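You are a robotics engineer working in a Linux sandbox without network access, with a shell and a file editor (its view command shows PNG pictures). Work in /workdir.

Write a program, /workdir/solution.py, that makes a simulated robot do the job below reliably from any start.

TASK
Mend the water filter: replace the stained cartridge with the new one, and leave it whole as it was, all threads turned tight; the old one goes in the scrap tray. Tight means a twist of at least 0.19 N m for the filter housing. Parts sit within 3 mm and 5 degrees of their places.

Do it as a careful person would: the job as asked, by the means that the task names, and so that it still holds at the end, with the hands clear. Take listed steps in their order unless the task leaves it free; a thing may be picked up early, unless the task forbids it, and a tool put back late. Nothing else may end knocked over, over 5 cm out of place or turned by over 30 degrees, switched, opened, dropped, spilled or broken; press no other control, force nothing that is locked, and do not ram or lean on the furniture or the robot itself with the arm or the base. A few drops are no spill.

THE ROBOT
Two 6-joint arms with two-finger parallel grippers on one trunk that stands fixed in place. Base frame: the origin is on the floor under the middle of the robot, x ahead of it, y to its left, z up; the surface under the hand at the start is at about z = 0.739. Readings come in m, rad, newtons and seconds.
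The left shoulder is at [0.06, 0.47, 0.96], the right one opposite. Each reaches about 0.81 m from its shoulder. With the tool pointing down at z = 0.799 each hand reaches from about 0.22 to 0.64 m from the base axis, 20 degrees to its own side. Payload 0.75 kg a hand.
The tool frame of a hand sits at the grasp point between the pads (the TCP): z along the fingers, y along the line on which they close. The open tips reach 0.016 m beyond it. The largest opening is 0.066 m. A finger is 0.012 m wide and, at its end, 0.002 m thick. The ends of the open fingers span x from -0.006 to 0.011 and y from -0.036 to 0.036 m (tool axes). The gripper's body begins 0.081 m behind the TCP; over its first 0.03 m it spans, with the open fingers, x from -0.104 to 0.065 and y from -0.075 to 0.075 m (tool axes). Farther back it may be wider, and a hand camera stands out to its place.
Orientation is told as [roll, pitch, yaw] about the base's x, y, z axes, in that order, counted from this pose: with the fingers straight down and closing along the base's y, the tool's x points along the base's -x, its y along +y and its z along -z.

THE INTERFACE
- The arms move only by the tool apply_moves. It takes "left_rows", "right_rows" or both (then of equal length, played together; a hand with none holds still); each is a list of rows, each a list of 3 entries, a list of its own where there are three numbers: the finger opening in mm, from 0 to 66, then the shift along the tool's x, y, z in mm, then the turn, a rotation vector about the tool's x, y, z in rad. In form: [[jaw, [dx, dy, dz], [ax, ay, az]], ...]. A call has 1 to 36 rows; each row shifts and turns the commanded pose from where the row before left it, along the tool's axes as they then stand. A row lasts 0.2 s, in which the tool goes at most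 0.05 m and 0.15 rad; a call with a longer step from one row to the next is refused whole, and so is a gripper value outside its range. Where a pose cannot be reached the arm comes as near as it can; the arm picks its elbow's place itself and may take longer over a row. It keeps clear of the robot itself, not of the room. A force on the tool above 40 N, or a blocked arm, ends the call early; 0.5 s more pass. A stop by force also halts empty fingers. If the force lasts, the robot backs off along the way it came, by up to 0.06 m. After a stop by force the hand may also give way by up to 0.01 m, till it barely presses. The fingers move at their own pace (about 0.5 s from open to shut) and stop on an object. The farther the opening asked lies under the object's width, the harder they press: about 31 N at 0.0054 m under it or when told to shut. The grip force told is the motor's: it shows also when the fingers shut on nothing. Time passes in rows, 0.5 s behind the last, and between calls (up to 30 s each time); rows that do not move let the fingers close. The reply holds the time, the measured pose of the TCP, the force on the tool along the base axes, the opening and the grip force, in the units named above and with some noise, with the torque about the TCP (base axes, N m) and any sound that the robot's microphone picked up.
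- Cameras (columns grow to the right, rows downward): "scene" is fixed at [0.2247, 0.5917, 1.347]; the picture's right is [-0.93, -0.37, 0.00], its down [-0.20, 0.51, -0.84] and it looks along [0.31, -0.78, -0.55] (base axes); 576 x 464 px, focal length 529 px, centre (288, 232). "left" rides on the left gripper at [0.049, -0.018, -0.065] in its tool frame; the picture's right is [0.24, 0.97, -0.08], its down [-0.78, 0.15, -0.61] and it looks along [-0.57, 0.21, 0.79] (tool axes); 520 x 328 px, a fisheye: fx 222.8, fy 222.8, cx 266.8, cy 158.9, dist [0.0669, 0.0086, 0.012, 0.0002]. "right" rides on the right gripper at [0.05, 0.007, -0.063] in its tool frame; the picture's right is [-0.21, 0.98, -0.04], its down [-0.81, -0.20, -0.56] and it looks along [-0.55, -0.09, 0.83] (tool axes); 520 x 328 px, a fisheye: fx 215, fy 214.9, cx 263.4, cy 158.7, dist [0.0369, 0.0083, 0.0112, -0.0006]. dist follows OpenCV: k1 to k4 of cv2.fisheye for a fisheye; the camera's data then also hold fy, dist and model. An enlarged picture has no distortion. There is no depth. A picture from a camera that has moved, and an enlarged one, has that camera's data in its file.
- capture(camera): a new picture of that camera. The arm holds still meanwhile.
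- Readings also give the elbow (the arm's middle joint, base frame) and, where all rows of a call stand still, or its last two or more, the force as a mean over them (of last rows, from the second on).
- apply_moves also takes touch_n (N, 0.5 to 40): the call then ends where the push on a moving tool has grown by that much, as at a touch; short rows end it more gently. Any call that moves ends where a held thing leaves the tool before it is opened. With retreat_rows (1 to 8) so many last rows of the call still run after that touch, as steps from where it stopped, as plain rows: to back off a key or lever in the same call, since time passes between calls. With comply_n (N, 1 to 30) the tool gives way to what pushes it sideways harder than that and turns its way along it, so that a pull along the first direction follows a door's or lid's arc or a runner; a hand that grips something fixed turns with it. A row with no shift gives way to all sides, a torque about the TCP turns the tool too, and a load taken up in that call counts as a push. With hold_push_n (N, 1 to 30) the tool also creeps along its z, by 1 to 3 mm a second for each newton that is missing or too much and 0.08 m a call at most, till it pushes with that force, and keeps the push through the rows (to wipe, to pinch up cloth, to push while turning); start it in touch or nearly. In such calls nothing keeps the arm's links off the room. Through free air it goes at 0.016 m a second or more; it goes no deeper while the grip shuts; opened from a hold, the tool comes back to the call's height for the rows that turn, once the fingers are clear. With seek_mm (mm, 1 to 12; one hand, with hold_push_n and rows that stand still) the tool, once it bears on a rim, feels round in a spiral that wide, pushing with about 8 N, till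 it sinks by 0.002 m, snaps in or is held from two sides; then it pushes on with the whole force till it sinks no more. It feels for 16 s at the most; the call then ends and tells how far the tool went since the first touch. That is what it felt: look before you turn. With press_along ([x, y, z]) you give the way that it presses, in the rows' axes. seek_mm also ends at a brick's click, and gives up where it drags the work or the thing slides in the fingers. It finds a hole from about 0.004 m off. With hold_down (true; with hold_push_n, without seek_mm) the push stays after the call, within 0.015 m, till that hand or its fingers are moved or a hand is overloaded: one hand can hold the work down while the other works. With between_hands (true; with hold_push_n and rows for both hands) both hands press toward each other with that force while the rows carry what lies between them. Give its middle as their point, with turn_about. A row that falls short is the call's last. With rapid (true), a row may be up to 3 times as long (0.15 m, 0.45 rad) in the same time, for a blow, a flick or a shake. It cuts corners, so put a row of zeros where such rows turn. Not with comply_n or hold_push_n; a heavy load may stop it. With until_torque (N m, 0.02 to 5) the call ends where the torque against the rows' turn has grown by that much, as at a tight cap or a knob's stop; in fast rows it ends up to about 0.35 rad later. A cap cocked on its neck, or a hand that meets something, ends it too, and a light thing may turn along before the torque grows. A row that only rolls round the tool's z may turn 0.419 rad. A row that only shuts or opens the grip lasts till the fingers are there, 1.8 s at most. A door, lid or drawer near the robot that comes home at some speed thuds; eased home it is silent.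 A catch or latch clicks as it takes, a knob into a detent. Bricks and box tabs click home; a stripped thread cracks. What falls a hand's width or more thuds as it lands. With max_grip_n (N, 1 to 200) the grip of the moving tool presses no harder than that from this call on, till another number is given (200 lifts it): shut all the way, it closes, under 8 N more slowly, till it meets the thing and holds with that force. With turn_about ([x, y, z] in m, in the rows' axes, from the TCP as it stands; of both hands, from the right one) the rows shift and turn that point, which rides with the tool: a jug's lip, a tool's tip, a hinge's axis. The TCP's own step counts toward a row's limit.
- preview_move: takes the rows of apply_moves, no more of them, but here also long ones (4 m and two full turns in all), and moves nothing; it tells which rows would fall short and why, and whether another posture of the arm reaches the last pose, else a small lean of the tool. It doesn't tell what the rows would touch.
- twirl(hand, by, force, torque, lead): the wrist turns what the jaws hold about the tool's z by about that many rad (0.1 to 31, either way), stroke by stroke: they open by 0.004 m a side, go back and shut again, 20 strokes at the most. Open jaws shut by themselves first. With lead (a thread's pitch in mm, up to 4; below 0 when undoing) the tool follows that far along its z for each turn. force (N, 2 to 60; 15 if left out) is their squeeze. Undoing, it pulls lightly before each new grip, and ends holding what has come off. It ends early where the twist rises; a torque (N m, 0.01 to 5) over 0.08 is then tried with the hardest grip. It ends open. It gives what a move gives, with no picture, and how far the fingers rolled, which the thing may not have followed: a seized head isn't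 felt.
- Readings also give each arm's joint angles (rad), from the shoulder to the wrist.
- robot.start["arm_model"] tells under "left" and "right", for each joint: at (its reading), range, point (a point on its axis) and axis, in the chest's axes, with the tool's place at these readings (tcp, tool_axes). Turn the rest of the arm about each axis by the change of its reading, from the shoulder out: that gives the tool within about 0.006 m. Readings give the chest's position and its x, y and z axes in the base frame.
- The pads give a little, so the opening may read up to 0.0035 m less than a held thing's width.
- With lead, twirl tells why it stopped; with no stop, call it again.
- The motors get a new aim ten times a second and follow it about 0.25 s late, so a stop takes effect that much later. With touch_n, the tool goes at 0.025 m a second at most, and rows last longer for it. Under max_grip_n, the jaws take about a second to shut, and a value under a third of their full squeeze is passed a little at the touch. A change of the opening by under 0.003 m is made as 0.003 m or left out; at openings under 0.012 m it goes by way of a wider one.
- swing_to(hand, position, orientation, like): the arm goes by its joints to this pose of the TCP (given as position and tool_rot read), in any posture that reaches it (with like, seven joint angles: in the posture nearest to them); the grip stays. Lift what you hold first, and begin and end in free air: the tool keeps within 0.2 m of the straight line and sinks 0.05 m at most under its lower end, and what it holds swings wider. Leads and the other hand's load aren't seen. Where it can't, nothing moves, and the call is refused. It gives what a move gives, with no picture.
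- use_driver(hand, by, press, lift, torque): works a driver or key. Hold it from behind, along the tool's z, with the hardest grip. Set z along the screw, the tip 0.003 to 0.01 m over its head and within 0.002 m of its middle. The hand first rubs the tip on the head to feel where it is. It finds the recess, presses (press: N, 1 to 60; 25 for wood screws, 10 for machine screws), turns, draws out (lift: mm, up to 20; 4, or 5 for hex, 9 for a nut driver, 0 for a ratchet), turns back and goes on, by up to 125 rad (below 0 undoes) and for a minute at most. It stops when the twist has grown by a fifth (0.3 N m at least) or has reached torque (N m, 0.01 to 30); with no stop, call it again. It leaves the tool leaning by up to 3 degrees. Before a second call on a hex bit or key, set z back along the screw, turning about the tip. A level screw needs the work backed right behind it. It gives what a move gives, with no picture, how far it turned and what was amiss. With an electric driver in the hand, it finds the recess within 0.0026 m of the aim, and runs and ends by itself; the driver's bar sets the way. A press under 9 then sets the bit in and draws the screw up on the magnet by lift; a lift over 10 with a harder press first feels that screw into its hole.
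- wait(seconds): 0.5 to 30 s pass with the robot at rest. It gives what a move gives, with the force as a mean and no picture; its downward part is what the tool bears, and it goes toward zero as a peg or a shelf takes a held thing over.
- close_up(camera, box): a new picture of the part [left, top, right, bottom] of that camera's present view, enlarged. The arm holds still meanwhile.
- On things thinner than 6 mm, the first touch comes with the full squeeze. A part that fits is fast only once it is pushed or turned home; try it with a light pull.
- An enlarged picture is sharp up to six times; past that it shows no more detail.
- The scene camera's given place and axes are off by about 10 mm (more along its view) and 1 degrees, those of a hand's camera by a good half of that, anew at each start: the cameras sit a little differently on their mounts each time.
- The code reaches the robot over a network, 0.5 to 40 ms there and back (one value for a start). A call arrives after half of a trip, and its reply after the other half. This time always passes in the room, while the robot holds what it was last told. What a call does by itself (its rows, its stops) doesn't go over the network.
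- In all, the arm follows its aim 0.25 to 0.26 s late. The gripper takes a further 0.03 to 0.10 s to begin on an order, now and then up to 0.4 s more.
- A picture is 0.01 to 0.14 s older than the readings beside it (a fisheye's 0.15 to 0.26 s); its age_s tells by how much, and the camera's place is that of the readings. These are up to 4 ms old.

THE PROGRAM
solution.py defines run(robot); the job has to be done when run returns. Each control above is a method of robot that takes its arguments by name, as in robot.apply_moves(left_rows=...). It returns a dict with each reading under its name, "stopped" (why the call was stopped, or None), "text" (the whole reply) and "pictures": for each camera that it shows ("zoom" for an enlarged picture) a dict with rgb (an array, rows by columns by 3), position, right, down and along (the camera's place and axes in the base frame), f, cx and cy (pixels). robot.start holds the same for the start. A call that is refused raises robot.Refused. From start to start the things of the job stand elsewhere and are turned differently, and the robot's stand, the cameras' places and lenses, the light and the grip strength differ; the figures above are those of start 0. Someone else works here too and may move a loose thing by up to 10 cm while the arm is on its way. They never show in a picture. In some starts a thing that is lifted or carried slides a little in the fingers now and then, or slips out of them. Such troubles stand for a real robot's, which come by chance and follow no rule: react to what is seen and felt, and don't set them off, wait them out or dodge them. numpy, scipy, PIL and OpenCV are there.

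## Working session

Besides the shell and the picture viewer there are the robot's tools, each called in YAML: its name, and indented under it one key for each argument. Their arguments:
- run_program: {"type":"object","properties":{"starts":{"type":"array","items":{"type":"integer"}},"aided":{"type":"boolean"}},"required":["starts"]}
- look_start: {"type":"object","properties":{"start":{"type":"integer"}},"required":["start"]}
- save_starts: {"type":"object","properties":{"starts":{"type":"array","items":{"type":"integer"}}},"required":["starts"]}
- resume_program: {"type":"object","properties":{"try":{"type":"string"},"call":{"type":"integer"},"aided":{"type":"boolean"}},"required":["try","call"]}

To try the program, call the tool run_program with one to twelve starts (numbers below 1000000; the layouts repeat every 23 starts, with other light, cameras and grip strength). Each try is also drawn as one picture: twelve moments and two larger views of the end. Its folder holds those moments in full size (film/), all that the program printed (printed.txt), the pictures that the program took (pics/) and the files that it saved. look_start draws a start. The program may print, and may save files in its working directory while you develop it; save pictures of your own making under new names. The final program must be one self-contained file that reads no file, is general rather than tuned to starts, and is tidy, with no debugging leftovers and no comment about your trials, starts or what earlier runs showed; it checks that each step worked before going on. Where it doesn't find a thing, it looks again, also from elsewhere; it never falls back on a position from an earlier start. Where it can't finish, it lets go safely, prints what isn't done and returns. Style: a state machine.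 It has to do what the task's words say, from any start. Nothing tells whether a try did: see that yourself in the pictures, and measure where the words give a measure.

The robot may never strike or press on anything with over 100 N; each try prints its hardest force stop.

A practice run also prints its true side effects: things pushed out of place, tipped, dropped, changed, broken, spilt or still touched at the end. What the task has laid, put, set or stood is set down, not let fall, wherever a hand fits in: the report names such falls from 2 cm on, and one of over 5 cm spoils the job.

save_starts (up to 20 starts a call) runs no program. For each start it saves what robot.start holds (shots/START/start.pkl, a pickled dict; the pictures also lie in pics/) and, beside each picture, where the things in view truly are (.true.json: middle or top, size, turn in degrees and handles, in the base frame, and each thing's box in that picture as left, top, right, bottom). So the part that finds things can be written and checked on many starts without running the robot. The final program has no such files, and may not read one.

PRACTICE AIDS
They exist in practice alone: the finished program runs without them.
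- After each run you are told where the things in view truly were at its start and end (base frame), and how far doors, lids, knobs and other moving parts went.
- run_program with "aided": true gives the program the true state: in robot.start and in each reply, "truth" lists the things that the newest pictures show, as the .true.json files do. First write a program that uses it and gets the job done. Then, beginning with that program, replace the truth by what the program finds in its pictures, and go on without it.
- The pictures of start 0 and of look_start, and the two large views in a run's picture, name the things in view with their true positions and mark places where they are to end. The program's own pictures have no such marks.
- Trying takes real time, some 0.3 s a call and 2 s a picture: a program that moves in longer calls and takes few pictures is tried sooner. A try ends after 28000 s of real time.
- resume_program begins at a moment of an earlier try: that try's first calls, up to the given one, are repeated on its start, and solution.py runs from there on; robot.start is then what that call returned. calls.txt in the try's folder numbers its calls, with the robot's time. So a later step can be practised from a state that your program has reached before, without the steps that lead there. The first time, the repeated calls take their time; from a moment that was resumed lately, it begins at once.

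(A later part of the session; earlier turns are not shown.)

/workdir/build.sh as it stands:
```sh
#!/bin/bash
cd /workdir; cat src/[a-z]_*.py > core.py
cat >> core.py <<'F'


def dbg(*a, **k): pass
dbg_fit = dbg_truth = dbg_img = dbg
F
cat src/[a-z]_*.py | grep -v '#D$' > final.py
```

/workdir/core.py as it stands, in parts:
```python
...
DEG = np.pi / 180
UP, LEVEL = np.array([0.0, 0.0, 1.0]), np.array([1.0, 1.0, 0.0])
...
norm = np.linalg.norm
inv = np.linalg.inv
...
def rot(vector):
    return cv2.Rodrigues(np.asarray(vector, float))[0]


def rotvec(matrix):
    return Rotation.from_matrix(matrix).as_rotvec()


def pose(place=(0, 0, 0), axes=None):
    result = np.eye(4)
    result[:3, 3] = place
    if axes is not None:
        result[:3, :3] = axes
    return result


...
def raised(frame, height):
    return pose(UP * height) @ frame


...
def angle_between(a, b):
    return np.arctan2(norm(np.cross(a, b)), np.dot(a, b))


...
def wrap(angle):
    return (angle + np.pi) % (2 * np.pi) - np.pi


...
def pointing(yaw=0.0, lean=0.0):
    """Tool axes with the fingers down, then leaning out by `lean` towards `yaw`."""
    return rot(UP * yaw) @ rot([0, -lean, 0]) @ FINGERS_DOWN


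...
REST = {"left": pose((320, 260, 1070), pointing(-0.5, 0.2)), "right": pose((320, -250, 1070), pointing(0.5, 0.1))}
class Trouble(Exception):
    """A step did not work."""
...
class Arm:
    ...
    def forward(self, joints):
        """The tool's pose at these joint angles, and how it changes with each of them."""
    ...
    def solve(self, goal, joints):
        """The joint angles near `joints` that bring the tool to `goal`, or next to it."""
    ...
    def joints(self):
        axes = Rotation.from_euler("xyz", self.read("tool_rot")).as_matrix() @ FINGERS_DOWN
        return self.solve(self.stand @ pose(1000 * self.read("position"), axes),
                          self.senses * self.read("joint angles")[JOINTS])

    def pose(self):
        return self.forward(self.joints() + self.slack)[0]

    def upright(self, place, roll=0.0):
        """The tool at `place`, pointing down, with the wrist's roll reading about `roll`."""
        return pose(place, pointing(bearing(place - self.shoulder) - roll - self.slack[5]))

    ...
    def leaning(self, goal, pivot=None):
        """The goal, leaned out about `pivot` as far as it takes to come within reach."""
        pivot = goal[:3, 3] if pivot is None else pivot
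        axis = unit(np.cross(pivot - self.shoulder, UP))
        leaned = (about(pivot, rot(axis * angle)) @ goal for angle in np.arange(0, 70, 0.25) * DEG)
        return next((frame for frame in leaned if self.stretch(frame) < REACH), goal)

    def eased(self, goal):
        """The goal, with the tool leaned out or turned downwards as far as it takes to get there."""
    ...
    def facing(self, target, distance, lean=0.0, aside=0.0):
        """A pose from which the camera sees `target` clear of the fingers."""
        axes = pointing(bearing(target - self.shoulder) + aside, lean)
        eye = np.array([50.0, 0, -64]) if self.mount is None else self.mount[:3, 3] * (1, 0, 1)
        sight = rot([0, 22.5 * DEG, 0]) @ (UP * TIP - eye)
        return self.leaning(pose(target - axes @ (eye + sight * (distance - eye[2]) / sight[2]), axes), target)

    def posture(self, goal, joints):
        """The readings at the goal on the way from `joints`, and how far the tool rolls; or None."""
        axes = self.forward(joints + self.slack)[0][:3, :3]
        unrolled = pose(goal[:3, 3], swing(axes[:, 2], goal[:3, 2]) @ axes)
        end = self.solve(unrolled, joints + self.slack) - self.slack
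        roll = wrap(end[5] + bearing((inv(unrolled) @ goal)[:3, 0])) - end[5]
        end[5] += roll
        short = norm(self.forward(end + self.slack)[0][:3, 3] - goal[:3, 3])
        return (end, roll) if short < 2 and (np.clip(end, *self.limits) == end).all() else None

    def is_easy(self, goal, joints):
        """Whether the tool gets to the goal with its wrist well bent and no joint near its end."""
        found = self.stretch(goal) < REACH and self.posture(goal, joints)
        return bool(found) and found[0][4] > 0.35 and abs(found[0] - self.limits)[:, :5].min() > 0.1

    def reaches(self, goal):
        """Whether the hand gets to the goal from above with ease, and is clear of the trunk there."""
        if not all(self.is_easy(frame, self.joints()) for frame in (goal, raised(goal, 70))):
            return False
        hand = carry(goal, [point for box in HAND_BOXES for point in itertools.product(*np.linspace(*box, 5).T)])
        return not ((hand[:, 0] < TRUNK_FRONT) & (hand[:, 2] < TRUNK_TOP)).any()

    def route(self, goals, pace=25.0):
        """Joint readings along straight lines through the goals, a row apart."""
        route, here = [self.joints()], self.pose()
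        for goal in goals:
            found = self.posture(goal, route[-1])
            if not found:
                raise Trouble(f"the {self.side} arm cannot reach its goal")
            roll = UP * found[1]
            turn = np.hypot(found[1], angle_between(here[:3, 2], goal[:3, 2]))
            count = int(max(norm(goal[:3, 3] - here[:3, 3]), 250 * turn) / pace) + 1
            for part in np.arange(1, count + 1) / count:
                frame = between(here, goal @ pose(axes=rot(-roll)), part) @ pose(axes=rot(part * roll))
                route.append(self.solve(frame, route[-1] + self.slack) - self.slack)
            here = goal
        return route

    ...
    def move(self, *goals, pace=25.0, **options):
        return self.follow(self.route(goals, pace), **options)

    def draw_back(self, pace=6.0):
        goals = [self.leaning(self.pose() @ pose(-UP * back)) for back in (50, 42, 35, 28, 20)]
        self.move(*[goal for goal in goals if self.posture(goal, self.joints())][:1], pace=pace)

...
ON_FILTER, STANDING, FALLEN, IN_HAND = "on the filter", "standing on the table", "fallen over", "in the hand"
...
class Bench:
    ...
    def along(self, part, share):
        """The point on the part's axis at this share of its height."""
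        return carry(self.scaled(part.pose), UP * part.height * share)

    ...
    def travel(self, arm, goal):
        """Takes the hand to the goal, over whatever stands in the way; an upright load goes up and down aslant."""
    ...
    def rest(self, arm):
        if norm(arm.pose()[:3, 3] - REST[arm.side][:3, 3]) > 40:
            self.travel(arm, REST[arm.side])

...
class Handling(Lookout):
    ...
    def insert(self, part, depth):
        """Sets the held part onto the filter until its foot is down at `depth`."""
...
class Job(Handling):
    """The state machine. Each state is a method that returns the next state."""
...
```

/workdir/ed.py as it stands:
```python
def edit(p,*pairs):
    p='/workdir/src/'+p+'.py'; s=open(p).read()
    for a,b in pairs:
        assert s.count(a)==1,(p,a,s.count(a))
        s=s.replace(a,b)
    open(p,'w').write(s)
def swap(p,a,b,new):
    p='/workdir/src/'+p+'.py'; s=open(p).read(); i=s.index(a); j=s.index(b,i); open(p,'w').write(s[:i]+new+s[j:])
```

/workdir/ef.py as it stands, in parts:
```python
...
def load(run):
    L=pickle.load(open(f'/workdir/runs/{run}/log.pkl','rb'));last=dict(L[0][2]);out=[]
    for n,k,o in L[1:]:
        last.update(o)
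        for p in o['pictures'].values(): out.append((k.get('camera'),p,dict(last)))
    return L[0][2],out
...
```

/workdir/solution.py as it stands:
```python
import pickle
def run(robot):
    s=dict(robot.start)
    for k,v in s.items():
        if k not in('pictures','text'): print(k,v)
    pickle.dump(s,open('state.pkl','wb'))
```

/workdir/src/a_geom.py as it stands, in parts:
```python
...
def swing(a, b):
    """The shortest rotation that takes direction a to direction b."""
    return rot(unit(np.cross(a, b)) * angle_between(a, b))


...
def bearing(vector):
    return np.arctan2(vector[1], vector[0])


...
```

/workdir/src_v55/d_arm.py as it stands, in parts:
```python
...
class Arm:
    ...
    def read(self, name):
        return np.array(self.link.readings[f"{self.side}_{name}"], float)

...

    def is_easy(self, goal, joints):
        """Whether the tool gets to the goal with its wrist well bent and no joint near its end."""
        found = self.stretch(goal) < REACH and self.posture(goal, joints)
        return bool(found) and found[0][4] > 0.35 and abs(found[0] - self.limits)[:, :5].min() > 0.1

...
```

```bash
cd /workdir && cp final.py solution.py && cat > t14.py <<'E'
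import pickle, numpy as np
from core import *
np.set_printoptions(precision=2, suppress=True, linewidth=150)
s=pickle.load(open('shots/376/start.pkl','rb')); st=pickle.load(open('runs/058_start376/state.pkl','rb'))
class R:
    start=s
    class Refused(Exception): pass
j=Job(R); j.link.readings.update({k:v for k,v in st.items() if k!='pictures'})
a=j.right; q=a.joints(); print(q, a.limits, a.senses); h=a.pose(); print(h)
for back in (50,35,20):
    g=a.leaning(h@pose(-UP*back)); print(back, a.posture(g,q), a.solve(g,q))
for up in (30,70,120,170,220):
    g=raised(h,up); e=a.eased(g); print(up, a.solve(g,q), a.posture(g,q), e[:3,2], a.posture(e,q))
g=REST['right']; print(a.posture(g,q))
E
python t14.py; cat devrun.py | head -120
```

```text
[ 0.63  0.87  2.08 -2.35  1.27  3.06] [[-3.05 -1.82  0.03 -3.05 -1.83 -3.05]
 [ 3.05  1.22  3.11  3.05  2.2   3.05]] [1. 1. 1. 1. 1. 1.]
[[  -0.15    0.14    0.98  518.4 ]
 [   0.08    0.99   -0.13 -305.3 ]
 [  -0.99    0.06   -0.16  780.6 ]
 [   0.      0.      0.      1.  ]]
50 None [ 0.74  0.83  2.22 -2.25  1.34  3.12]
35 None [ 0.71  0.84  2.18 -2.29  1.32  3.1 ]
20 None [ 0.67  0.85  2.14 -2.32  1.3   3.09]
30 [ 0.63  0.77  2.13 -2.34  1.23  3.02] (array([ 0.63,  0.77,  2.13, -2.34,  1.23,  3.02]), np.float64(0.0)) [ 0.98 -0.13 -0.16] (array([ 0.63,  0.77,  2.13, -2.34,  1.23,  3.02]), np.float64(0.0))
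70 [ 0.63  0.63  2.17 -2.32  1.17  2.95] (array([ 0.63,  0.63,  2.17, -2.32,  1.17,  2.95]), np.float64(4.440892098500626e-16)) [ 0.98 -0.13 -0.16] (array([ 0.63,  0.63,  2.17, -2.32,  1.17,  2.95]), np.float64(4.440892098500626e-16))
120 [ 0.63  0.47  2.2  -2.27  1.08  2.84] (array([ 0.63,  0.47,  2.2 , -2.27,  1.08,  2.84]), np.float64(4.440892098500626e-16)) [ 0.98 -0.13 -0.16] (array([ 0.63,  0.47,  2.2 , -2.27,  1.08,  2.84]), np.float64(4.440892098500626e-16))
170 [ 0.63  0.31  2.2  -2.2   0.99  2.7 ] (array([ 0.63,  0.31,  2.2 , -2.2 ,  0.99,  2.7 ]), np.float64(-4.440892098500626e-16)) [ 0.98 -0.13 -0.16] (array([ 0.63,  0.31,  2.2 , -2.2 ,  0.99,  2.7 ]), np.float64(-4.440892098500626e-16))
220 [ 0.63  0.18  2.18 -2.09  0.9   2.53] (array([ 0.63,  0.18,  2.18, -2.09,  0.9 ,  2.53]), np.float64(0.0)) [ 0.98 -0.13 -0.16] (array([ 0.63,  0.18,  2.18, -2.09,  0.9 ,  2.53]), np.float64(0.0))
None
import sys; sys.path.insert(0,'/workdir')
import numpy as np, cv2, os, traceback, pickle
import core
from core import *
np.set_printoptions(precision=2,suppress=True,linewidth=170)
class Rec:
    def __init__(s,robot,out):
        s.r=robot; s.log=[('start',{},robot.start)]; s.start=robot.start; s.Refused=robot.Refused; s.T={}; s.shown={}; s.n=-1; s.out=out
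    def __getattr__(s,n):
        def f(**k):
            o=getattr(s.r,n)(**k); s.log.append((n,k,o))
            if o['pictures']: s.n+=1
            for t in o.get('truth',[]): s.T[t['name']]=t
            ex=[l for l in o['text'].split('\n') if l and not l.startswith(('left_','right_','chest','t:','stops so far')) and 'joints allow' not in l]
            if ex and not o['pictures']: s.out('  !! call',len(s.log)-1,o.get('t'),ex)
            return o
        return f
def go(robot,body=None):
    f=open('dbg.txt','w')
    def out(*a,**k): print(*a,**k,file=f,flush=True)
    fits=[]
    rb=Rec(robot,out); os.makedirs('ov',exist_ok=True)
    def fit(view,tag,shape,ft):
        if ft is not None: fits.append((rb.n,tag,[(p.colour,p.corners,p.crisp) for p in shape],ft.pose,view.camera,list(view.covers)))
        if not hasattr(view,'im'): view.im=(255*(view.rgb/255.)**.65).astype(np.uint8); view.k=0; view.n=rb.n
        if ft is not None:
            for pts,n in view.outline(shape,ft.pose):
                for a in view.pixels(carry(ft.pose,pts)): cv2.circle(view.im,tuple(np.round(a).astype(int)),1,(255,255,0),-1)
            tag+=f' {ft.shares} {ft.counts}'
        view.k+=1; cv2.putText(view.im,f'{view.n} {tag}',(4,18*view.k),0,.55,(255,255,0),1,cv2.LINE_AA)
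        cv2.imwrite(f'ov/{view.n:03d}.jpg',view.im[...,::-1]); out('    pic',view.n,tag,'' if ft is not None else 'NONE')
    def truth(*names):
        for n,t in rb.T.items():
            if n in('filter housing','water filter','centring cap','new cartridge','stained cartridge','scrap tray'):
                l=(t['centre'],t['yaw'],t['tilt'],t['foot_top_z'])
                if n in names or (not names and rb.shown.get(n)!=l): out('   true',n,*l); rb.shown[n]=l
    core.dbg,core.dbg_fit,core.dbg_truth=out,fit,truth
    core.dbg_img=lambda im: cv2.imwrite(f'ov/{rb.n:03d}_m.jpg',im.astype(np.uint8))
    try: (body or core.run)(rb)
    except Exception as e: out(traceback.format_exc()); truth(); print('FAILED',repr(e))
    finally: pickle.dump(rb.log,open('log.pkl','wb')); pickle.dump(fits,open('fits.pkl','wb'))
```

```bash
cd /workdir && cat >> t14.py <<'E'
print('----')
j.floor=728.; j.size=0.96; j.base=pose((426,-69,728),rot(UP*(-107*DEG))); 
j.housing.place=STANDING; j.housing.pose=pose((532,-301,728)); j.new.place=STANDING; j.new.pose=pose((425,-164,728))
def mv(*goals,**k):
    q=a.joints()
    for g in goals:
        f=a.posture(g,q); ax=a.forward(q)[0][:3,:3]
        print('  goal',g[:3,3],g[:3,2],f, a.solve(pose(g[:3,3],swing(ax[:,2],g[:3,2])@ax),q))
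        if f: q=f[0]
    try:
        r=np.array(a.route(goals)); print('  rows',len(r),'max joint step',abs(np.diff(r,axis=0)).max(0), 'end',r[-1])
    except Trouble as e: print('  ',e)
a.move=mv
print('hover'); j.travel(a,a.leaning(a.upright(j.along(j.housing,1)+UP*45,2.9)))
print('map'); j.travel(a,a.facing(j.base[:3,3]+TABLE_VIEWS[0],320.))
print('rest'); j.rest(a)
E
python t14.py | sed -n '/----/,$p'
```

```text
----
hover
  goal [ 518.4  -305.3   903.96] [ 0.98 -0.13 -0.16] (array([ 0.63,  0.46,  2.2 , -2.26,  1.08,  2.83]), np.float64(0.0)) [ 0.63  0.46  2.2  -2.26  1.08  2.83]
  goal [ 532.   -301.    903.96] [ 0.  0. -1.] None [ 0.34  0.57  1.26 -3.14 -1.31  3.67]
  goal [ 532.  -301.   897.8] [ 0.  0. -1.] None [ 0.34  0.57  1.27 -3.14 -1.29  3.67]
   the right arm cannot reach its goal
map
  goal [ 518.4  -305.3   918.65] [ 0.98 -0.13 -0.16] (array([ 0.63,  0.41,  2.21, -2.24,  1.05,  2.79]), np.float64(-4.440892098500626e-16)) [ 0.63  0.41  2.21 -2.24  1.05  2.79]
  goal [ 394.58 -217.61 1048.  ] [ 0.  0. -1.] None [ 0.65  0.2   1.35 -3.14 -1.59  3.97]
   the right arm cannot reach its goal
rest
  goal [ 518.4  -305.3   903.88] [ 0.98 -0.13 -0.16] (array([ 0.63,  0.46,  2.2 , -2.26,  1.08,  2.83]), np.float64(0.0)) [ 0.63  0.46  2.2  -2.26  1.08  2.83]
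  goal [ 320. -250. 1070.] [ 0.09  0.05 -1.  ] None [ 0.71 -0.13  1.69 -3.16 -1.48  3.99]
   the right arm cannot reach its goal
```

```bash
cd /workdir && grep -n '#D' src/d_arm.py | head; python - <<'E'
import pickle,glob,numpy as np
np.set_printoptions(precision=2,suppress=True,linewidth=150)
fs=sorted(glob.glob('runs/05[15]_start*/log.pkl'))
for f in fs:
    L=pickle.load(open(f,'rb'))
    r=np.array([o['right_joint angles'] for _,_,o in L if 'right_joint angles' in o]); l=np.array([o['left_joint angles'] for _,_,o in L if 'left_joint angles' in o])
    print(f[5:18],'R j4',abs(r[:,4]).max(),'dj4',abs(np.diff(r[:,4])).max().round(2),'j5min',r[:,5].min(),'| L j4',abs(l[:,4]).max(),'dj4',abs(np.diff(l[:,4])).max().round(2),'j5min',l[:,5].min(),'j6',abs(l[:,6]).max())
E
```

```text
220:            dbg(f'{self.pose()[2,3]-goal[2,3]:.1f}/{self.read("force")[2]}', end=' ') #D
274:            dbg('camera', self.side, max(found, key=first)[0], self.mount[:3, 3]) #D
051_start12/l R j4 0.995 dj4 1.04 j5min 0.583 | L j4 0.572 dj4 0.92 j5min 0.885 j6 2.03
051_start13/l R j4 1.134 dj4 1.07 j5min 0.531 | L j4 0.483 dj4 0.79 j5min 0.962 j6 2.028
051_start14/l R j4 1.03 dj4 1.06 j5min 0.606 | L j4 0.531 dj4 0.84 j5min 0.881 j6 2.185
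051_start15/l R j4 1.066 dj4 1.04 j5min 0.527 | L j4 0.513 dj4 0.81 j5min 0.915 j6 2.585
051_start17/l R j4 1.042 dj4 1.1 j5min 0.543 | L j4 0.501 dj4 0.8 j5min 0.89 j6 2.002
051_start18/l R j4 1.204 dj4 1.15 j5min 0.569 | L j4 0.548 dj4 0.87 j5min 0.824 j6 2.276
051_start19/l R j4 1.122 dj4 1.07 j5min 0.531 | L j4 0.546 dj4 0.86 j5min 0.841 j6 2.199
051_start20/l R j4 1.075 dj4 1.1 j5min 0.578 | L j4 0.522 dj4 0.82 j5min 0.717 j6 2.154
051_start21/l R j4 1.018 dj4 1.02 j5min 0.592 | L j4 0.52 dj4 0.82 j5min 0.904 j6 2.018
051_start22/l R j4 1.014 dj4 1.03 j5min 0.449 | L j4 0.543 dj4 0.86 j5min 0.88 j6 2.916
051_start35/l R j4 0.988 dj4 1.03 j5min 0.581 | L j4 0.574 dj4 0.92 j5min 0.885 j6 2.07
051_start58/l R j4 0.988 dj4 1.03 j5min 0.585 | L j4 0.569 dj4 0.9 j5min 0.88 j6 2.068
055_start12/l R j4 0.99 dj4 1.03 j5min 0.449 | L j4 0.565 dj4 0.91 j5min 0.883 j6 2.063
055_start35/l R j4 0.983 dj4 1.02 j5min 0.442 | L j4 0.574 dj4 0.92 j5min 0.881 j6 2.054
055_start36/l R j4 1.148 dj4 1.09 j5min 0.49 | L j4 0.49 dj4 0.8 j5min 0.962 j6 2.042
055_start39/l R j4 1.049 dj4 1.04 j5min 0.606 | L j4 0.503 dj4 0.8 j5min 0.932 j6 2.274
055_start41/l R j4 1.173 dj4 1.13 j5min 0.578 | L j4 0.55 dj4 0.88 j5min 0.836 j6 2.292
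055_start42/l R j4 1.11 dj4 1.06 j5min 0.536 | L j4 0.548 dj4 0.86 j5min 0.848 j6 2.19
055_start43/l R j4 1.077 dj4 1.1 j5min 0.574 | L j4 0.52 dj4 0.82 j5min 0.709 j6 2.161
055_start44/l R j4 1.035 dj4 1.04 j5min 0.585 | L j4 0.517 dj4 0.81 j5min 0.901 j6 2.012
055_start58/l R j4 0.984 dj4 1.03 j5min 0.433 | L j4 0.571 dj4 0.9 j5min 0.88 j6 2.059
055_start81/l R j4 0.993 dj4 1.04 j5min 0.445 | L j4 0.571 dj4 0.91 j5min 0.887 j6 2.051
```

```bash
cd /workdir && cp core.py core_old.py && python - <<'E'
from ed import *
edit('d_arm',('''        end = self.solve(unrolled, joints + self.slack) - self.slack
        roll =''','''        end = self.solve(unrolled, joints + self.slack)
        if end[4] < 0 and abs(end[3]) > np.pi / 2:  # the mirror image of a posture with the wrist unwound
            end = self.solve(unrolled, np.r_[end[:3], wrap(end[3] + np.pi), -end[4], wrap(end[5] + np.pi)])
        end = end - self.slack
        roll ='''),
('''        return bool(found) and found[0][4] > 0.35 and abs(found[0] - self.limits)[:, :5].min() > 0.1
''','''        if not found:
            return False
        end = found[0]
        return end[4] > 0.35 and (abs(end - self.limits) > (0.1, 0.1, 0.1, 0.5, 0.1, 0.1 * abs(end[3]))).all()
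'''),
('''        """Joint readings along straight lines through the goals, a row apart."""''',
'''        """Joint readings along straight lines through the goals, a row apart.

        Where the forearm has to roll far, the tool turns as the joints take it, so that the wrist stays bent.
        """'''),
('''            roll = UP * found[1]
            turn = np.hypot(found[1], angle_between(here[:3, 2], goal[:3, 2]))
''','''            start, change, roll = route[-1] + self.slack, found[0] - route[-1], UP * found[1]
            winding = abs(change[3]) > 1.4
            turn = norm(change[3:]) if winding else np.hypot(found[1], angle_between(here[:3, 2], goal[:3, 2]))
'''),
('''                route.append(self.solve(frame, route[-1] + self.slack) - self.slack)
            here = goal''','''                if winding:
                    frame[:3, :3] = self.forward(start + part * change)[0][:3, :3]
                route.append(self.solve(frame, route[-1] + self.slack) - self.slack)
            here = goal'''))
E
./build.sh; python t14.py | sed -n '/----/,$p'
cat > t15.py <<'E'
import pickle, sys, numpy as np, importlib, collections
C=importlib.import_module(sys.argv[1]); globals().update(vars(C))
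np.set_printoptions(precision=2, suppress=True, linewidth=170)
s=pickle.load(open('shots/376/start.pkl','rb'))
class R:
    start=s
    class Refused(Exception): pass
j=Job(R); a=j.right
j.floor=735.; j.size=1.0; j.base=pose((440,-90,735),rot(UP*(-90*DEG)))
S={'q':a.joints()}; a.joints=lambda: S['q'].copy(); home=a.posture(REST['right'],S['q'])[0]
def mv(*goals,pace=25.,**k):
    r=np.array(a.route(goals,pace))
    if len(r)<2: raise Trouble('no move')
    if (r<a.limits[0]-.02).any() or (r>a.limits[1]+.02).any(): raise Trouble('limits %s'%np.where(((r<a.limits[0]-.02)|(r>a.limits[1]+.02)).any(0))[0])
    if abs(np.diff(r,axis=0)).max()>0.5: raise Trouble('jump')
    F=[a.forward(x)[0] for x in r]
    if max(norm(rotvec((inv(x)@y)[:3,:3])) for x,y in zip(F,F[1:]))>0.149: raise Trouble('long row')
    if norm(F[-1][:3,3]-goals[-1][:3,3])>2: raise Trouble('short')
    if r[-1][4]<0: raise Trouble('mirror')
    S['q']=r[-1]
a.move=mv
rng=np.random.default_rng(1); cnt=collections.Counter(); n=0
while n<int(sys.argv[2]):
    S['q']=home.copy(); S['q'][5]=rng.uniform(-2,2)
    p=np.array([rng.uniform(290,600),rng.uniform(-420,-180),735+rng.uniform(50,100)])
    lean=rng.choice([60,70,80])*DEG*rng.choice([1,1,-1]); 
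    g=pose(p,pointing(rng.uniform(-np.pi,np.pi),lean))
    if not a.reaches(g): continue
    n+=1; q=a.posture(g,S['q'])[0]; st='in'
    try:
        j.travel(a,raised(g,35)); st='down'; a.move(g,pace=6.); st='back'; a.draw_back(); st='hover'
        j.travel(a,a.leaning(a.upright(np.r_[p[:2],735+175],a.joints()[5].clip(-2.9,2.9)))); st='rest'; j.travel(a,REST['right'])
        cnt['ok',abs(q[3])>1.5]+=1
    except Trouble as e:
        cnt[st,str(e)]+=1
        if len(sys.argv)>3: print(st,e,q,S['q'],lean/DEG)
print(cnt)
E
python t15.py core_old 200; python t15.py core 200 v
```

```text
----
hover
  goal [ 518.4  -305.3   903.96] [ 0.95 -0.12 -0.3 ] (array([ 0.61,  0.38,  2.19, -2.16,  0.89,  2.71]), np.float64(-4.440892098500626e-16)) [ 0.61  0.38  2.19 -2.16  0.89  2.71]
  goal [ 532.   -301.    903.96] [ 0.  0. -1.] (array([0.34, 0.57, 1.26, 0.  , 1.31, 2.9 ]), np.float64(2.3678054230260543)) [ 0.34  0.57  1.26 -3.14 -1.31  3.67]
  goal [ 532.  -301.   897.8] [ 0.  0. -1.] (array([0.34, 0.57, 1.27, 0.  , 1.29, 2.9 ]), np.float64(5.36175176701903e-07)) [0.34 0.57 1.27 0.   1.29 2.9 ]
  rows 30 max joint step [0.04 0.1  0.06 0.13 0.08 0.1 ] end [0.34 0.57 1.27 0.   1.29 2.9 ]
map
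  goal [ 518.4  -305.3   918.65] [ 0.98 -0.13 -0.16] (array([ 0.63,  0.41,  2.21, -2.24,  1.05,  2.79]), np.float64(-4.440892098500626e-16)) [ 0.63  0.41  2.21 -2.24  1.05  2.79]
  goal [ 394.58 -217.61 1048.  ] [ 0.  0. -1.] (array([ 0.65,  0.2 ,  1.35,  0.  ,  1.59, -0.  ]), np.float64(-0.8346239594660063)) [ 0.65  0.2   1.35 -3.14 -1.59  3.97]
  rows 44 max joint step [0.03 0.08 0.04 0.09 0.04 0.09] end [ 0.65  0.2   1.35  0.    1.59 -0.  ]
rest
  goal [ 518.4  -305.3   903.88] [ 0.95 -0.12 -0.3 ] (array([ 0.61,  0.38,  2.19, -2.16,  0.89,  2.71]), np.float64(0.0)) [ 0.61  0.38  2.19 -2.16  0.89  2.71]
  goal [ 320. -250. 1070.] [ 0.09  0.05 -1.  ] (array([ 0.71, -0.13,  1.69, -0.02,  1.49,  0.21]), np.float64(-0.6464752835401443)) [ 0.71 -0.13  1.69 -0.02  1.49  0.86]
  rows 40 max joint step [0.03 0.1  0.04 0.08 0.08 0.1 ] end [ 0.71 -0.13  1.69 -0.02  1.49  0.21]
Counter({('ok', np.False_): 149, ('ok', np.True_): 37, ('hover', 'the right arm cannot reach its goal'): 8, ('hover', 'limits [5]'): 6})
hover limits [5] [-0.26  0.84  2.07  1.2   1.48 -2.92] [-0.39  0.83  2.    1.07  1.54 -2.87] 80.0
in long row [0.04 0.87 1.76 1.81 1.24 0.51] [ 0.71 -0.13  1.69 -0.02  1.49 -0.11] -80.0
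in long row [-0.19  0.85  1.72  1.57  1.36  0.59] [ 0.71 -0.13  1.69 -0.02  1.49 -0.26] -80.0
hover the right arm cannot reach its goal [ 0.43  0.79  1.88 -1.95  1.   -0.47] [ 0.54  0.71  1.99 -1.87  1.05 -0.45] -70.0
in long row [-0.09  0.83  1.9   1.51  1.41  0.42] [ 0.71 -0.13  1.69 -0.02  1.49  0.82] -80.0
hover the right arm cannot reach its goal [ 0.65  0.53  2.35 -1.9   0.94 -0.29] [ 0.8   0.42  2.43 -1.73  0.97 -0.34] -59.99999999999999
hover limits [5] [-0.23  0.75  2.11  0.85  1.58 -2.93] [-0.34  0.76  1.99  0.76  1.68 -2.87] 80.0
hover limits [5] [-0.07  0.82  2.09  1.03  1.51 -2.94] [-0.19  0.81  2.    0.92  1.6  -2.88] 80.0
in long row [-0.23  0.78  2.14  1.64  1.38  0.22] [ 0.71 -0.13  1.69 -0.02  1.49 -0.59] -80.0
hover long row [0.34 0.61 2.43 1.92 1.18 0.1 ] [0.16 0.53 2.5  1.73 1.2  0.12] -70.0
hover limits [5] [-0.34  0.79  2.03  0.93  1.59 -2.88] [-0.44  0.8   1.92  0.84  1.68 -2.83] 80.0
in long row [-0.25  0.95  1.5   1.46  1.43  0.71] [ 0.71 -0.13  1.69 -0.02  1.49  0.95] -80.0
Counter({('ok', np.False_): 155, ('ok', np.True_): 33, ('in', 'long row'): 5, ('hover', 'limits [5]'): 4, ('hover', 'the right arm cannot reach its goal'): 2, ('hover', 'long row'): 1})
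```

```bash
cd /workdir && python - <<'E'
from ed import *
edit('d_arm',('turn = norm(change[3:]) if winding','turn = norm(change[3:], 1) if winding'))
E
./build.sh; sed -i 's/^    r=np.array(a.route(goals,pace))/    try: r=np.array(a.route(goals,pace))\n    except Trouble:\n        q=S["q"]\n        for g in goals:\n            f=a.posture(g,q); ax=a.forward(q)[0][:3,:3]\n            if len(sys.argv)>3: print("   goal",g[:3,3],g[:3,2],a.stretch(g),f and f[0],a.solve(pose(g[:3,3],swing(ax[:,2],g[:3,2])@ax),q))\n            if f: q=f[0]\n        raise/' t15.py; python t15.py core 400 v
```

```text
hover limits [5] [-0.26  0.84  2.07  1.2   1.48 -2.92] [-0.39  0.83  2.    1.07  1.54 -2.87] 80.0
   goal [ 576.53 -402.9   910.  ] [ 0.  0. -1.] 542.0553194113677 None [ 0.28  0.35  1.84 -0.62  0.57 -1.76]
hover the right arm cannot reach its goal [ 0.43  0.79  1.88 -1.95  1.   -0.47] [ 0.54  0.71  1.99 -1.87  1.05 -0.45] -70.0
   goal [ 440.39 -371.95  910.  ] [ 0.  0. -1.] 420.50378913594204 None [ 0.43  0.07  2.3  -0.76  0.45 -1.57]
hover the right arm cannot reach its goal [ 0.65  0.53  2.35 -1.9   0.94 -0.29] [ 0.8   0.42  2.43 -1.73  0.97 -0.34] -59.99999999999999
hover limits [5] [-0.23  0.75  2.11  0.85  1.58 -2.93] [-0.34  0.76  1.99  0.76  1.68 -2.87] 80.0
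hover limits [5] [-0.07  0.82  2.09  1.03  1.51 -2.94] [-0.19  0.81  2.    0.92  1.6  -2.88] 80.0
hover limits [5] [-0.34  0.79  2.03  0.93  1.59 -2.88] [-0.44  0.8   1.92  0.84  1.68 -2.83] 80.0
   goal [ 557.55 -410.18  910.  ] [ 0.  0. -1.] 523.123022681053 None [ 0.27  0.31  1.87 -0.54  0.62  1.3 ]
hover the right arm cannot reach its goal [ 0.44  0.67  1.99 -1.95  0.99  2.67] [ 0.55  0.58  2.1  -1.85  1.05  2.67] 70.0
hover limits [5] [-0.22  0.73  2.16  1.1   1.51 -2.92] [-0.35  0.72  2.08  0.97  1.58 -2.86] 80.0
   goal [ 471.33 -348.99  910.  ] [ 0.  0. -1.] 454.2453720728267 None [ 0.35  0.24  1.8  -0.12  0.99 -2.25]
hover the right arm cannot reach its goal [ 0.7   0.69  2.19 -1.89  1.12 -0.27] [ 0.84  0.61  2.27 -1.75  1.16 -0.27] -70.0
hover limits [5] [-0.37  0.78  2.1   1.08  1.52 -2.91] [-0.49  0.77  2.02  0.96  1.6  -2.85] 80.0
   goal [ 491.01 -269.06  941.3 ] [ 0.87  0.02 -0.5 ] 334.1906742333671 [ 0.65  0.16  2.17 -1.8   0.55  2.18] [ 0.65  0.16  2.17 -1.8   0.55  2.18]
   goal [ 534.29 -267.94  941.3 ] [ 0.  0. -1.] 546.4866383595485 None [ 0.5   0.26  2.06 -1.16  0.23  1.6 ]
   goal [ 534.29 -267.94  910.  ] [ 0.  0. -1.] 536.9093926404342 [0.4  0.62 1.16 0.   1.37 2.61] [ 0.34  0.32  2.07 -1.84 -0.14  2.18]
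hover the right arm cannot reach its goal [ 0.58  0.53  2.06 -2.24  0.62  2.64] [ 0.65  0.38  2.21 -2.16  0.65  2.62] 59.99999999999999
Counter({('ok', np.False_): 308, ('ok', np.True_): 81, ('hover', 'limits [5]'): 6, ('hover', 'the right arm cannot reach its goal'): 5})
```

```bash
cd /workdir && python - <<'E'
from ed import *
import re
s=open('src/d_arm.py').read()
i=s.index("        end = self.solve(unrolled, joints + self.slack)\n"); k=s.index("    def is_easy")
s=s[:i]+'''        unwound = np.r_[joints[:3], 0, np.pi / 2, joints[3] + joints[5]]
        for seed in [joints, unwound] if abs(joints[3]) > 1 else [joints]:
            end = self.solve(unrolled, seed + self.slack) - self.slack
            roll = wrap(end[5] + bearing((inv(unrolled) @ goal)[:3, 0])) - end[5]
            end[5] += roll
            short = norm(self.forward(end + self.slack)[0][:3, 3] - goal[:3, 3])
            if short < 2 and end[4] > 0 and (np.clip(end, *self.limits) == end).all():
                return end, roll
        return None

'''+s[k:]
open('src/d_arm.py','w').write(s)
E
./build.sh; python t14.py | sed -n '/----/,$p' | grep rows; python t15.py core 1200 v | grep -v 'limits \[5\]'
```

```text
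  rows 35 max joint step [0.03 0.1  0.05 0.11 0.08 0.1 ] end [0.34 0.57 1.27 0.   1.29 2.9 ]
  rows 63 max joint step [0.02 0.08 0.04 0.06 0.04 0.06] end [ 0.65  0.2   1.35  0.    1.59 -0.  ]
  rows 59 max joint step [0.02 0.1  0.04 0.07 0.08 0.1 ] end [ 0.71 -0.13  1.69 -0.02  1.49  0.21]
```

```bash
cd /workdir && python t15.py core 1200 | tail -3; sed -i 's/rng.choice(\[60,70,80\])/rng.choice([15,30,45,60,70,80])/' t15.py; python t15.py core 1000 v | grep -v '^hover limits \[5\]' | tail
```

```text
Counter({('ok', np.False_): 909, ('ok', np.True_): 284, ('hover', 'limits [5]'): 7})
Counter({('ok', np.False_): 897, ('ok', np.True_): 99, ('hover', 'limits [5]'): 4})
```

```bash
cd /workdir && cat > solution.py <<'E'
import sys; sys.path.insert(0,'/workdir')
import numpy as np
import core
from core import *
def run(robot):
    np.set_printoptions(precision=2,suppress=True)
    import pickle
    st=dict(robot.start); st['pictures']=pickle.load(open('/workdir/shots/376/start.pkl','rb'))['pictures']
    class R:
        start=st; Refused=robot.Refused
        def __getattr__(s,n): return getattr(robot,n)
    j=Job(R()); a=j.right
    j.floor=728.; j.size=0.96; j.base=pose((426,-69,728),rot(UP*(-107*DEG)))
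    j.housing.place=STANDING; j.housing.pose=pose((532,-301,728)); j.new.place=STANDING; j.new.pose=pose((425,-164,728))
    g=a.leaning(a.upright(j.along(j.housing,1)+UP*45,2.9))
    j.travel(a,g); print('hover',a.joints(),(a.pose()-g)[:3,3])
    j.rest(a); print('rest',a.joints())
    g=a.forward(np.array([0.63,0.31,2.2,-2.2,0.99,2.7]))[0]
    j.travel(a,g); print('in',a.joints(),(a.pose()-g)[:3,3])
    j.rest(a); print('rest',a.joints())
E
```

```text
(no output)
```

resume_program:
  try: "057_start376"
  call: 172

```text
start 376: the program ran to its end; ended at 285 s after 6 calls; force stops 0; side effects: none; picture: runs/060_start376/film.png
truly, at the start (base frame, m): new cartridge middle [0.425, -0.164, 0.782], turned -61.0 degrees; filter housing middle [0.426, -0.069, 0.825], turned -107.0 degrees; stained cartridge middle [0.426, -0.069, 0.814], turned -107.0 degrees; scrap top [0.539, 0.22, 0.734], turned -95.0 degrees; water filter middle [0.451, -0.017, 0.822], turned -107.0 degrees; scrap tray middle [0.539, 0.22, 0.748], turned -95.0 degrees; leaflet middle [0.727, 0.033, 0.863], turned -88.0 degrees
truly, at the end (base frame, m): new cartridge middle [0.425, -0.164, 0.782], turned -61.0 degrees; centring cap middle [0.425, -0.07, 0.869], turned -108.0 degrees; filter housing middle [0.532, -0.301, 0.793], turned 27.0 degrees; stained cartridge middle [0.426, -0.069, 0.814], turned -107.0 degrees; scrap top [0.539, 0.22, 0.734], turned -95.0 degrees; water filter middle [0.451, -0.017, 0.822], turned -107.0 degrees; scrap tray middle [0.539, 0.22, 0.748], turned -95.0 degrees; top nut middle [0.425, 0.493, 0.74], turned -91.0 degrees
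hover [0.34 0.58 1.28 0.   1.29 2.9 ] [-1.5 -1.3 -5.5]
rest [ 0.72 -0.13  1.68 -0.03  1.49  0.22]
in [ 0.64  0.31  2.2  -2.2   0.99  2.7 ] [-0.4   2.18 -1.25]
rest [ 0.72 -0.14  1.7  -0.03  1.48  0.22]
```

```bash
cd /workdir && ./build.sh && awk 'length>120' final.py; cp final.py solution.py && cp -r src src_v60 && sed -n '/def posture/,/def follow/p' solution.py
```

```text
    def posture(self, goal, joints):
        """The readings at the goal on the way from `joints`, and how far the tool rolls; or None."""
        axes = self.forward(joints + self.slack)[0][:3, :3]
        unrolled = pose(goal[:3, 3], swing(axes[:, 2], goal[:3, 2]) @ axes)
        unwound = np.r_[joints[:3], 0, np.pi / 2, joints[3] + joints[5]]
        for seed in [joints, unwound] if abs(joints[3]) > 1 else [joints]:
            end = self.solve(unrolled, seed + self.slack) - self.slack
            roll = wrap(end[5] + bearing((inv(unrolled) @ goal)[:3, 0])) - end[5]
            end[5] += roll
            short = norm(self.forward(end + self.slack)[0][:3, 3] - goal[:3, 3])
            if short < 2 and end[4] > 0 and (np.clip(end, *self.limits) == end).all():
                return end, roll
        return None

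    def is_easy(self, goal, joints):
        """Whether the tool gets to the goal with its wrist well bent and no joint near its end."""
        found = self.stretch(goal) < REACH and self.posture(goal, joints)
        if not found:
            return False
        end = found[0]
        return end[4] > 0.35 and (abs(end - self.limits) > (0.1, 0.1, 0.1, 0.5, 0.1, 0.1 * abs(end[3]))).all()

    def reaches(self, goal):
        """Whether the hand gets to the goal from above with ease, and is clear of the trunk there."""
        if not all(self.is_easy(frame, self.joints()) for frame in (goal, raised(goal, 70))):
            return False
        hand = carry(goal, [point for box in HAND_BOXES for point in itertools.product(*np.linspace(*box, 5).T)])
        return not ((hand[:, 0] < TRUNK_FRONT) & (hand[:, 2] < TRUNK_TOP)).any()

    def route(self, goals, pace=25.0):
        """Joint readings along straight lines through the goals, a row apart.

        Where the forearm has to roll far, the tool turns as the joints take it, so that the wrist stays bent.
        """
        route, here = [self.joints()], self.pose()
        for goal in goals:
            found = self.posture(goal, route[-1])
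            if not found:
                raise Trouble(f"the {self.side} arm cannot reach its goal")
            start, change, roll = route[-1] + self.slack, found[0] - route[-1], UP * found[1]
            winding = abs(change[3]) > 1.4
            turn = norm(change[3:], 1) if winding else np.hypot(found[1], angle_between(here[:3, 2], goal[:3, 2]))
            count = int(max(norm(goal[:3, 3] - here[:3, 3]), 250 * turn) / pace) + 1
            for part in np.arange(1, count + 1) / count:
                frame = between(here, goal @ pose(axes=rot(-roll)), part) @ pose(axes=rot(part * roll))
                if winding:
                    frame[:3, :3] = self.forward(start + part * change)[0][:3, :3]
                route.append(self.solve(frame, route[-1] + self.slack) - self.slack)
            here = goal
        return route

    def follow(self, route, relax=False, **options):
```

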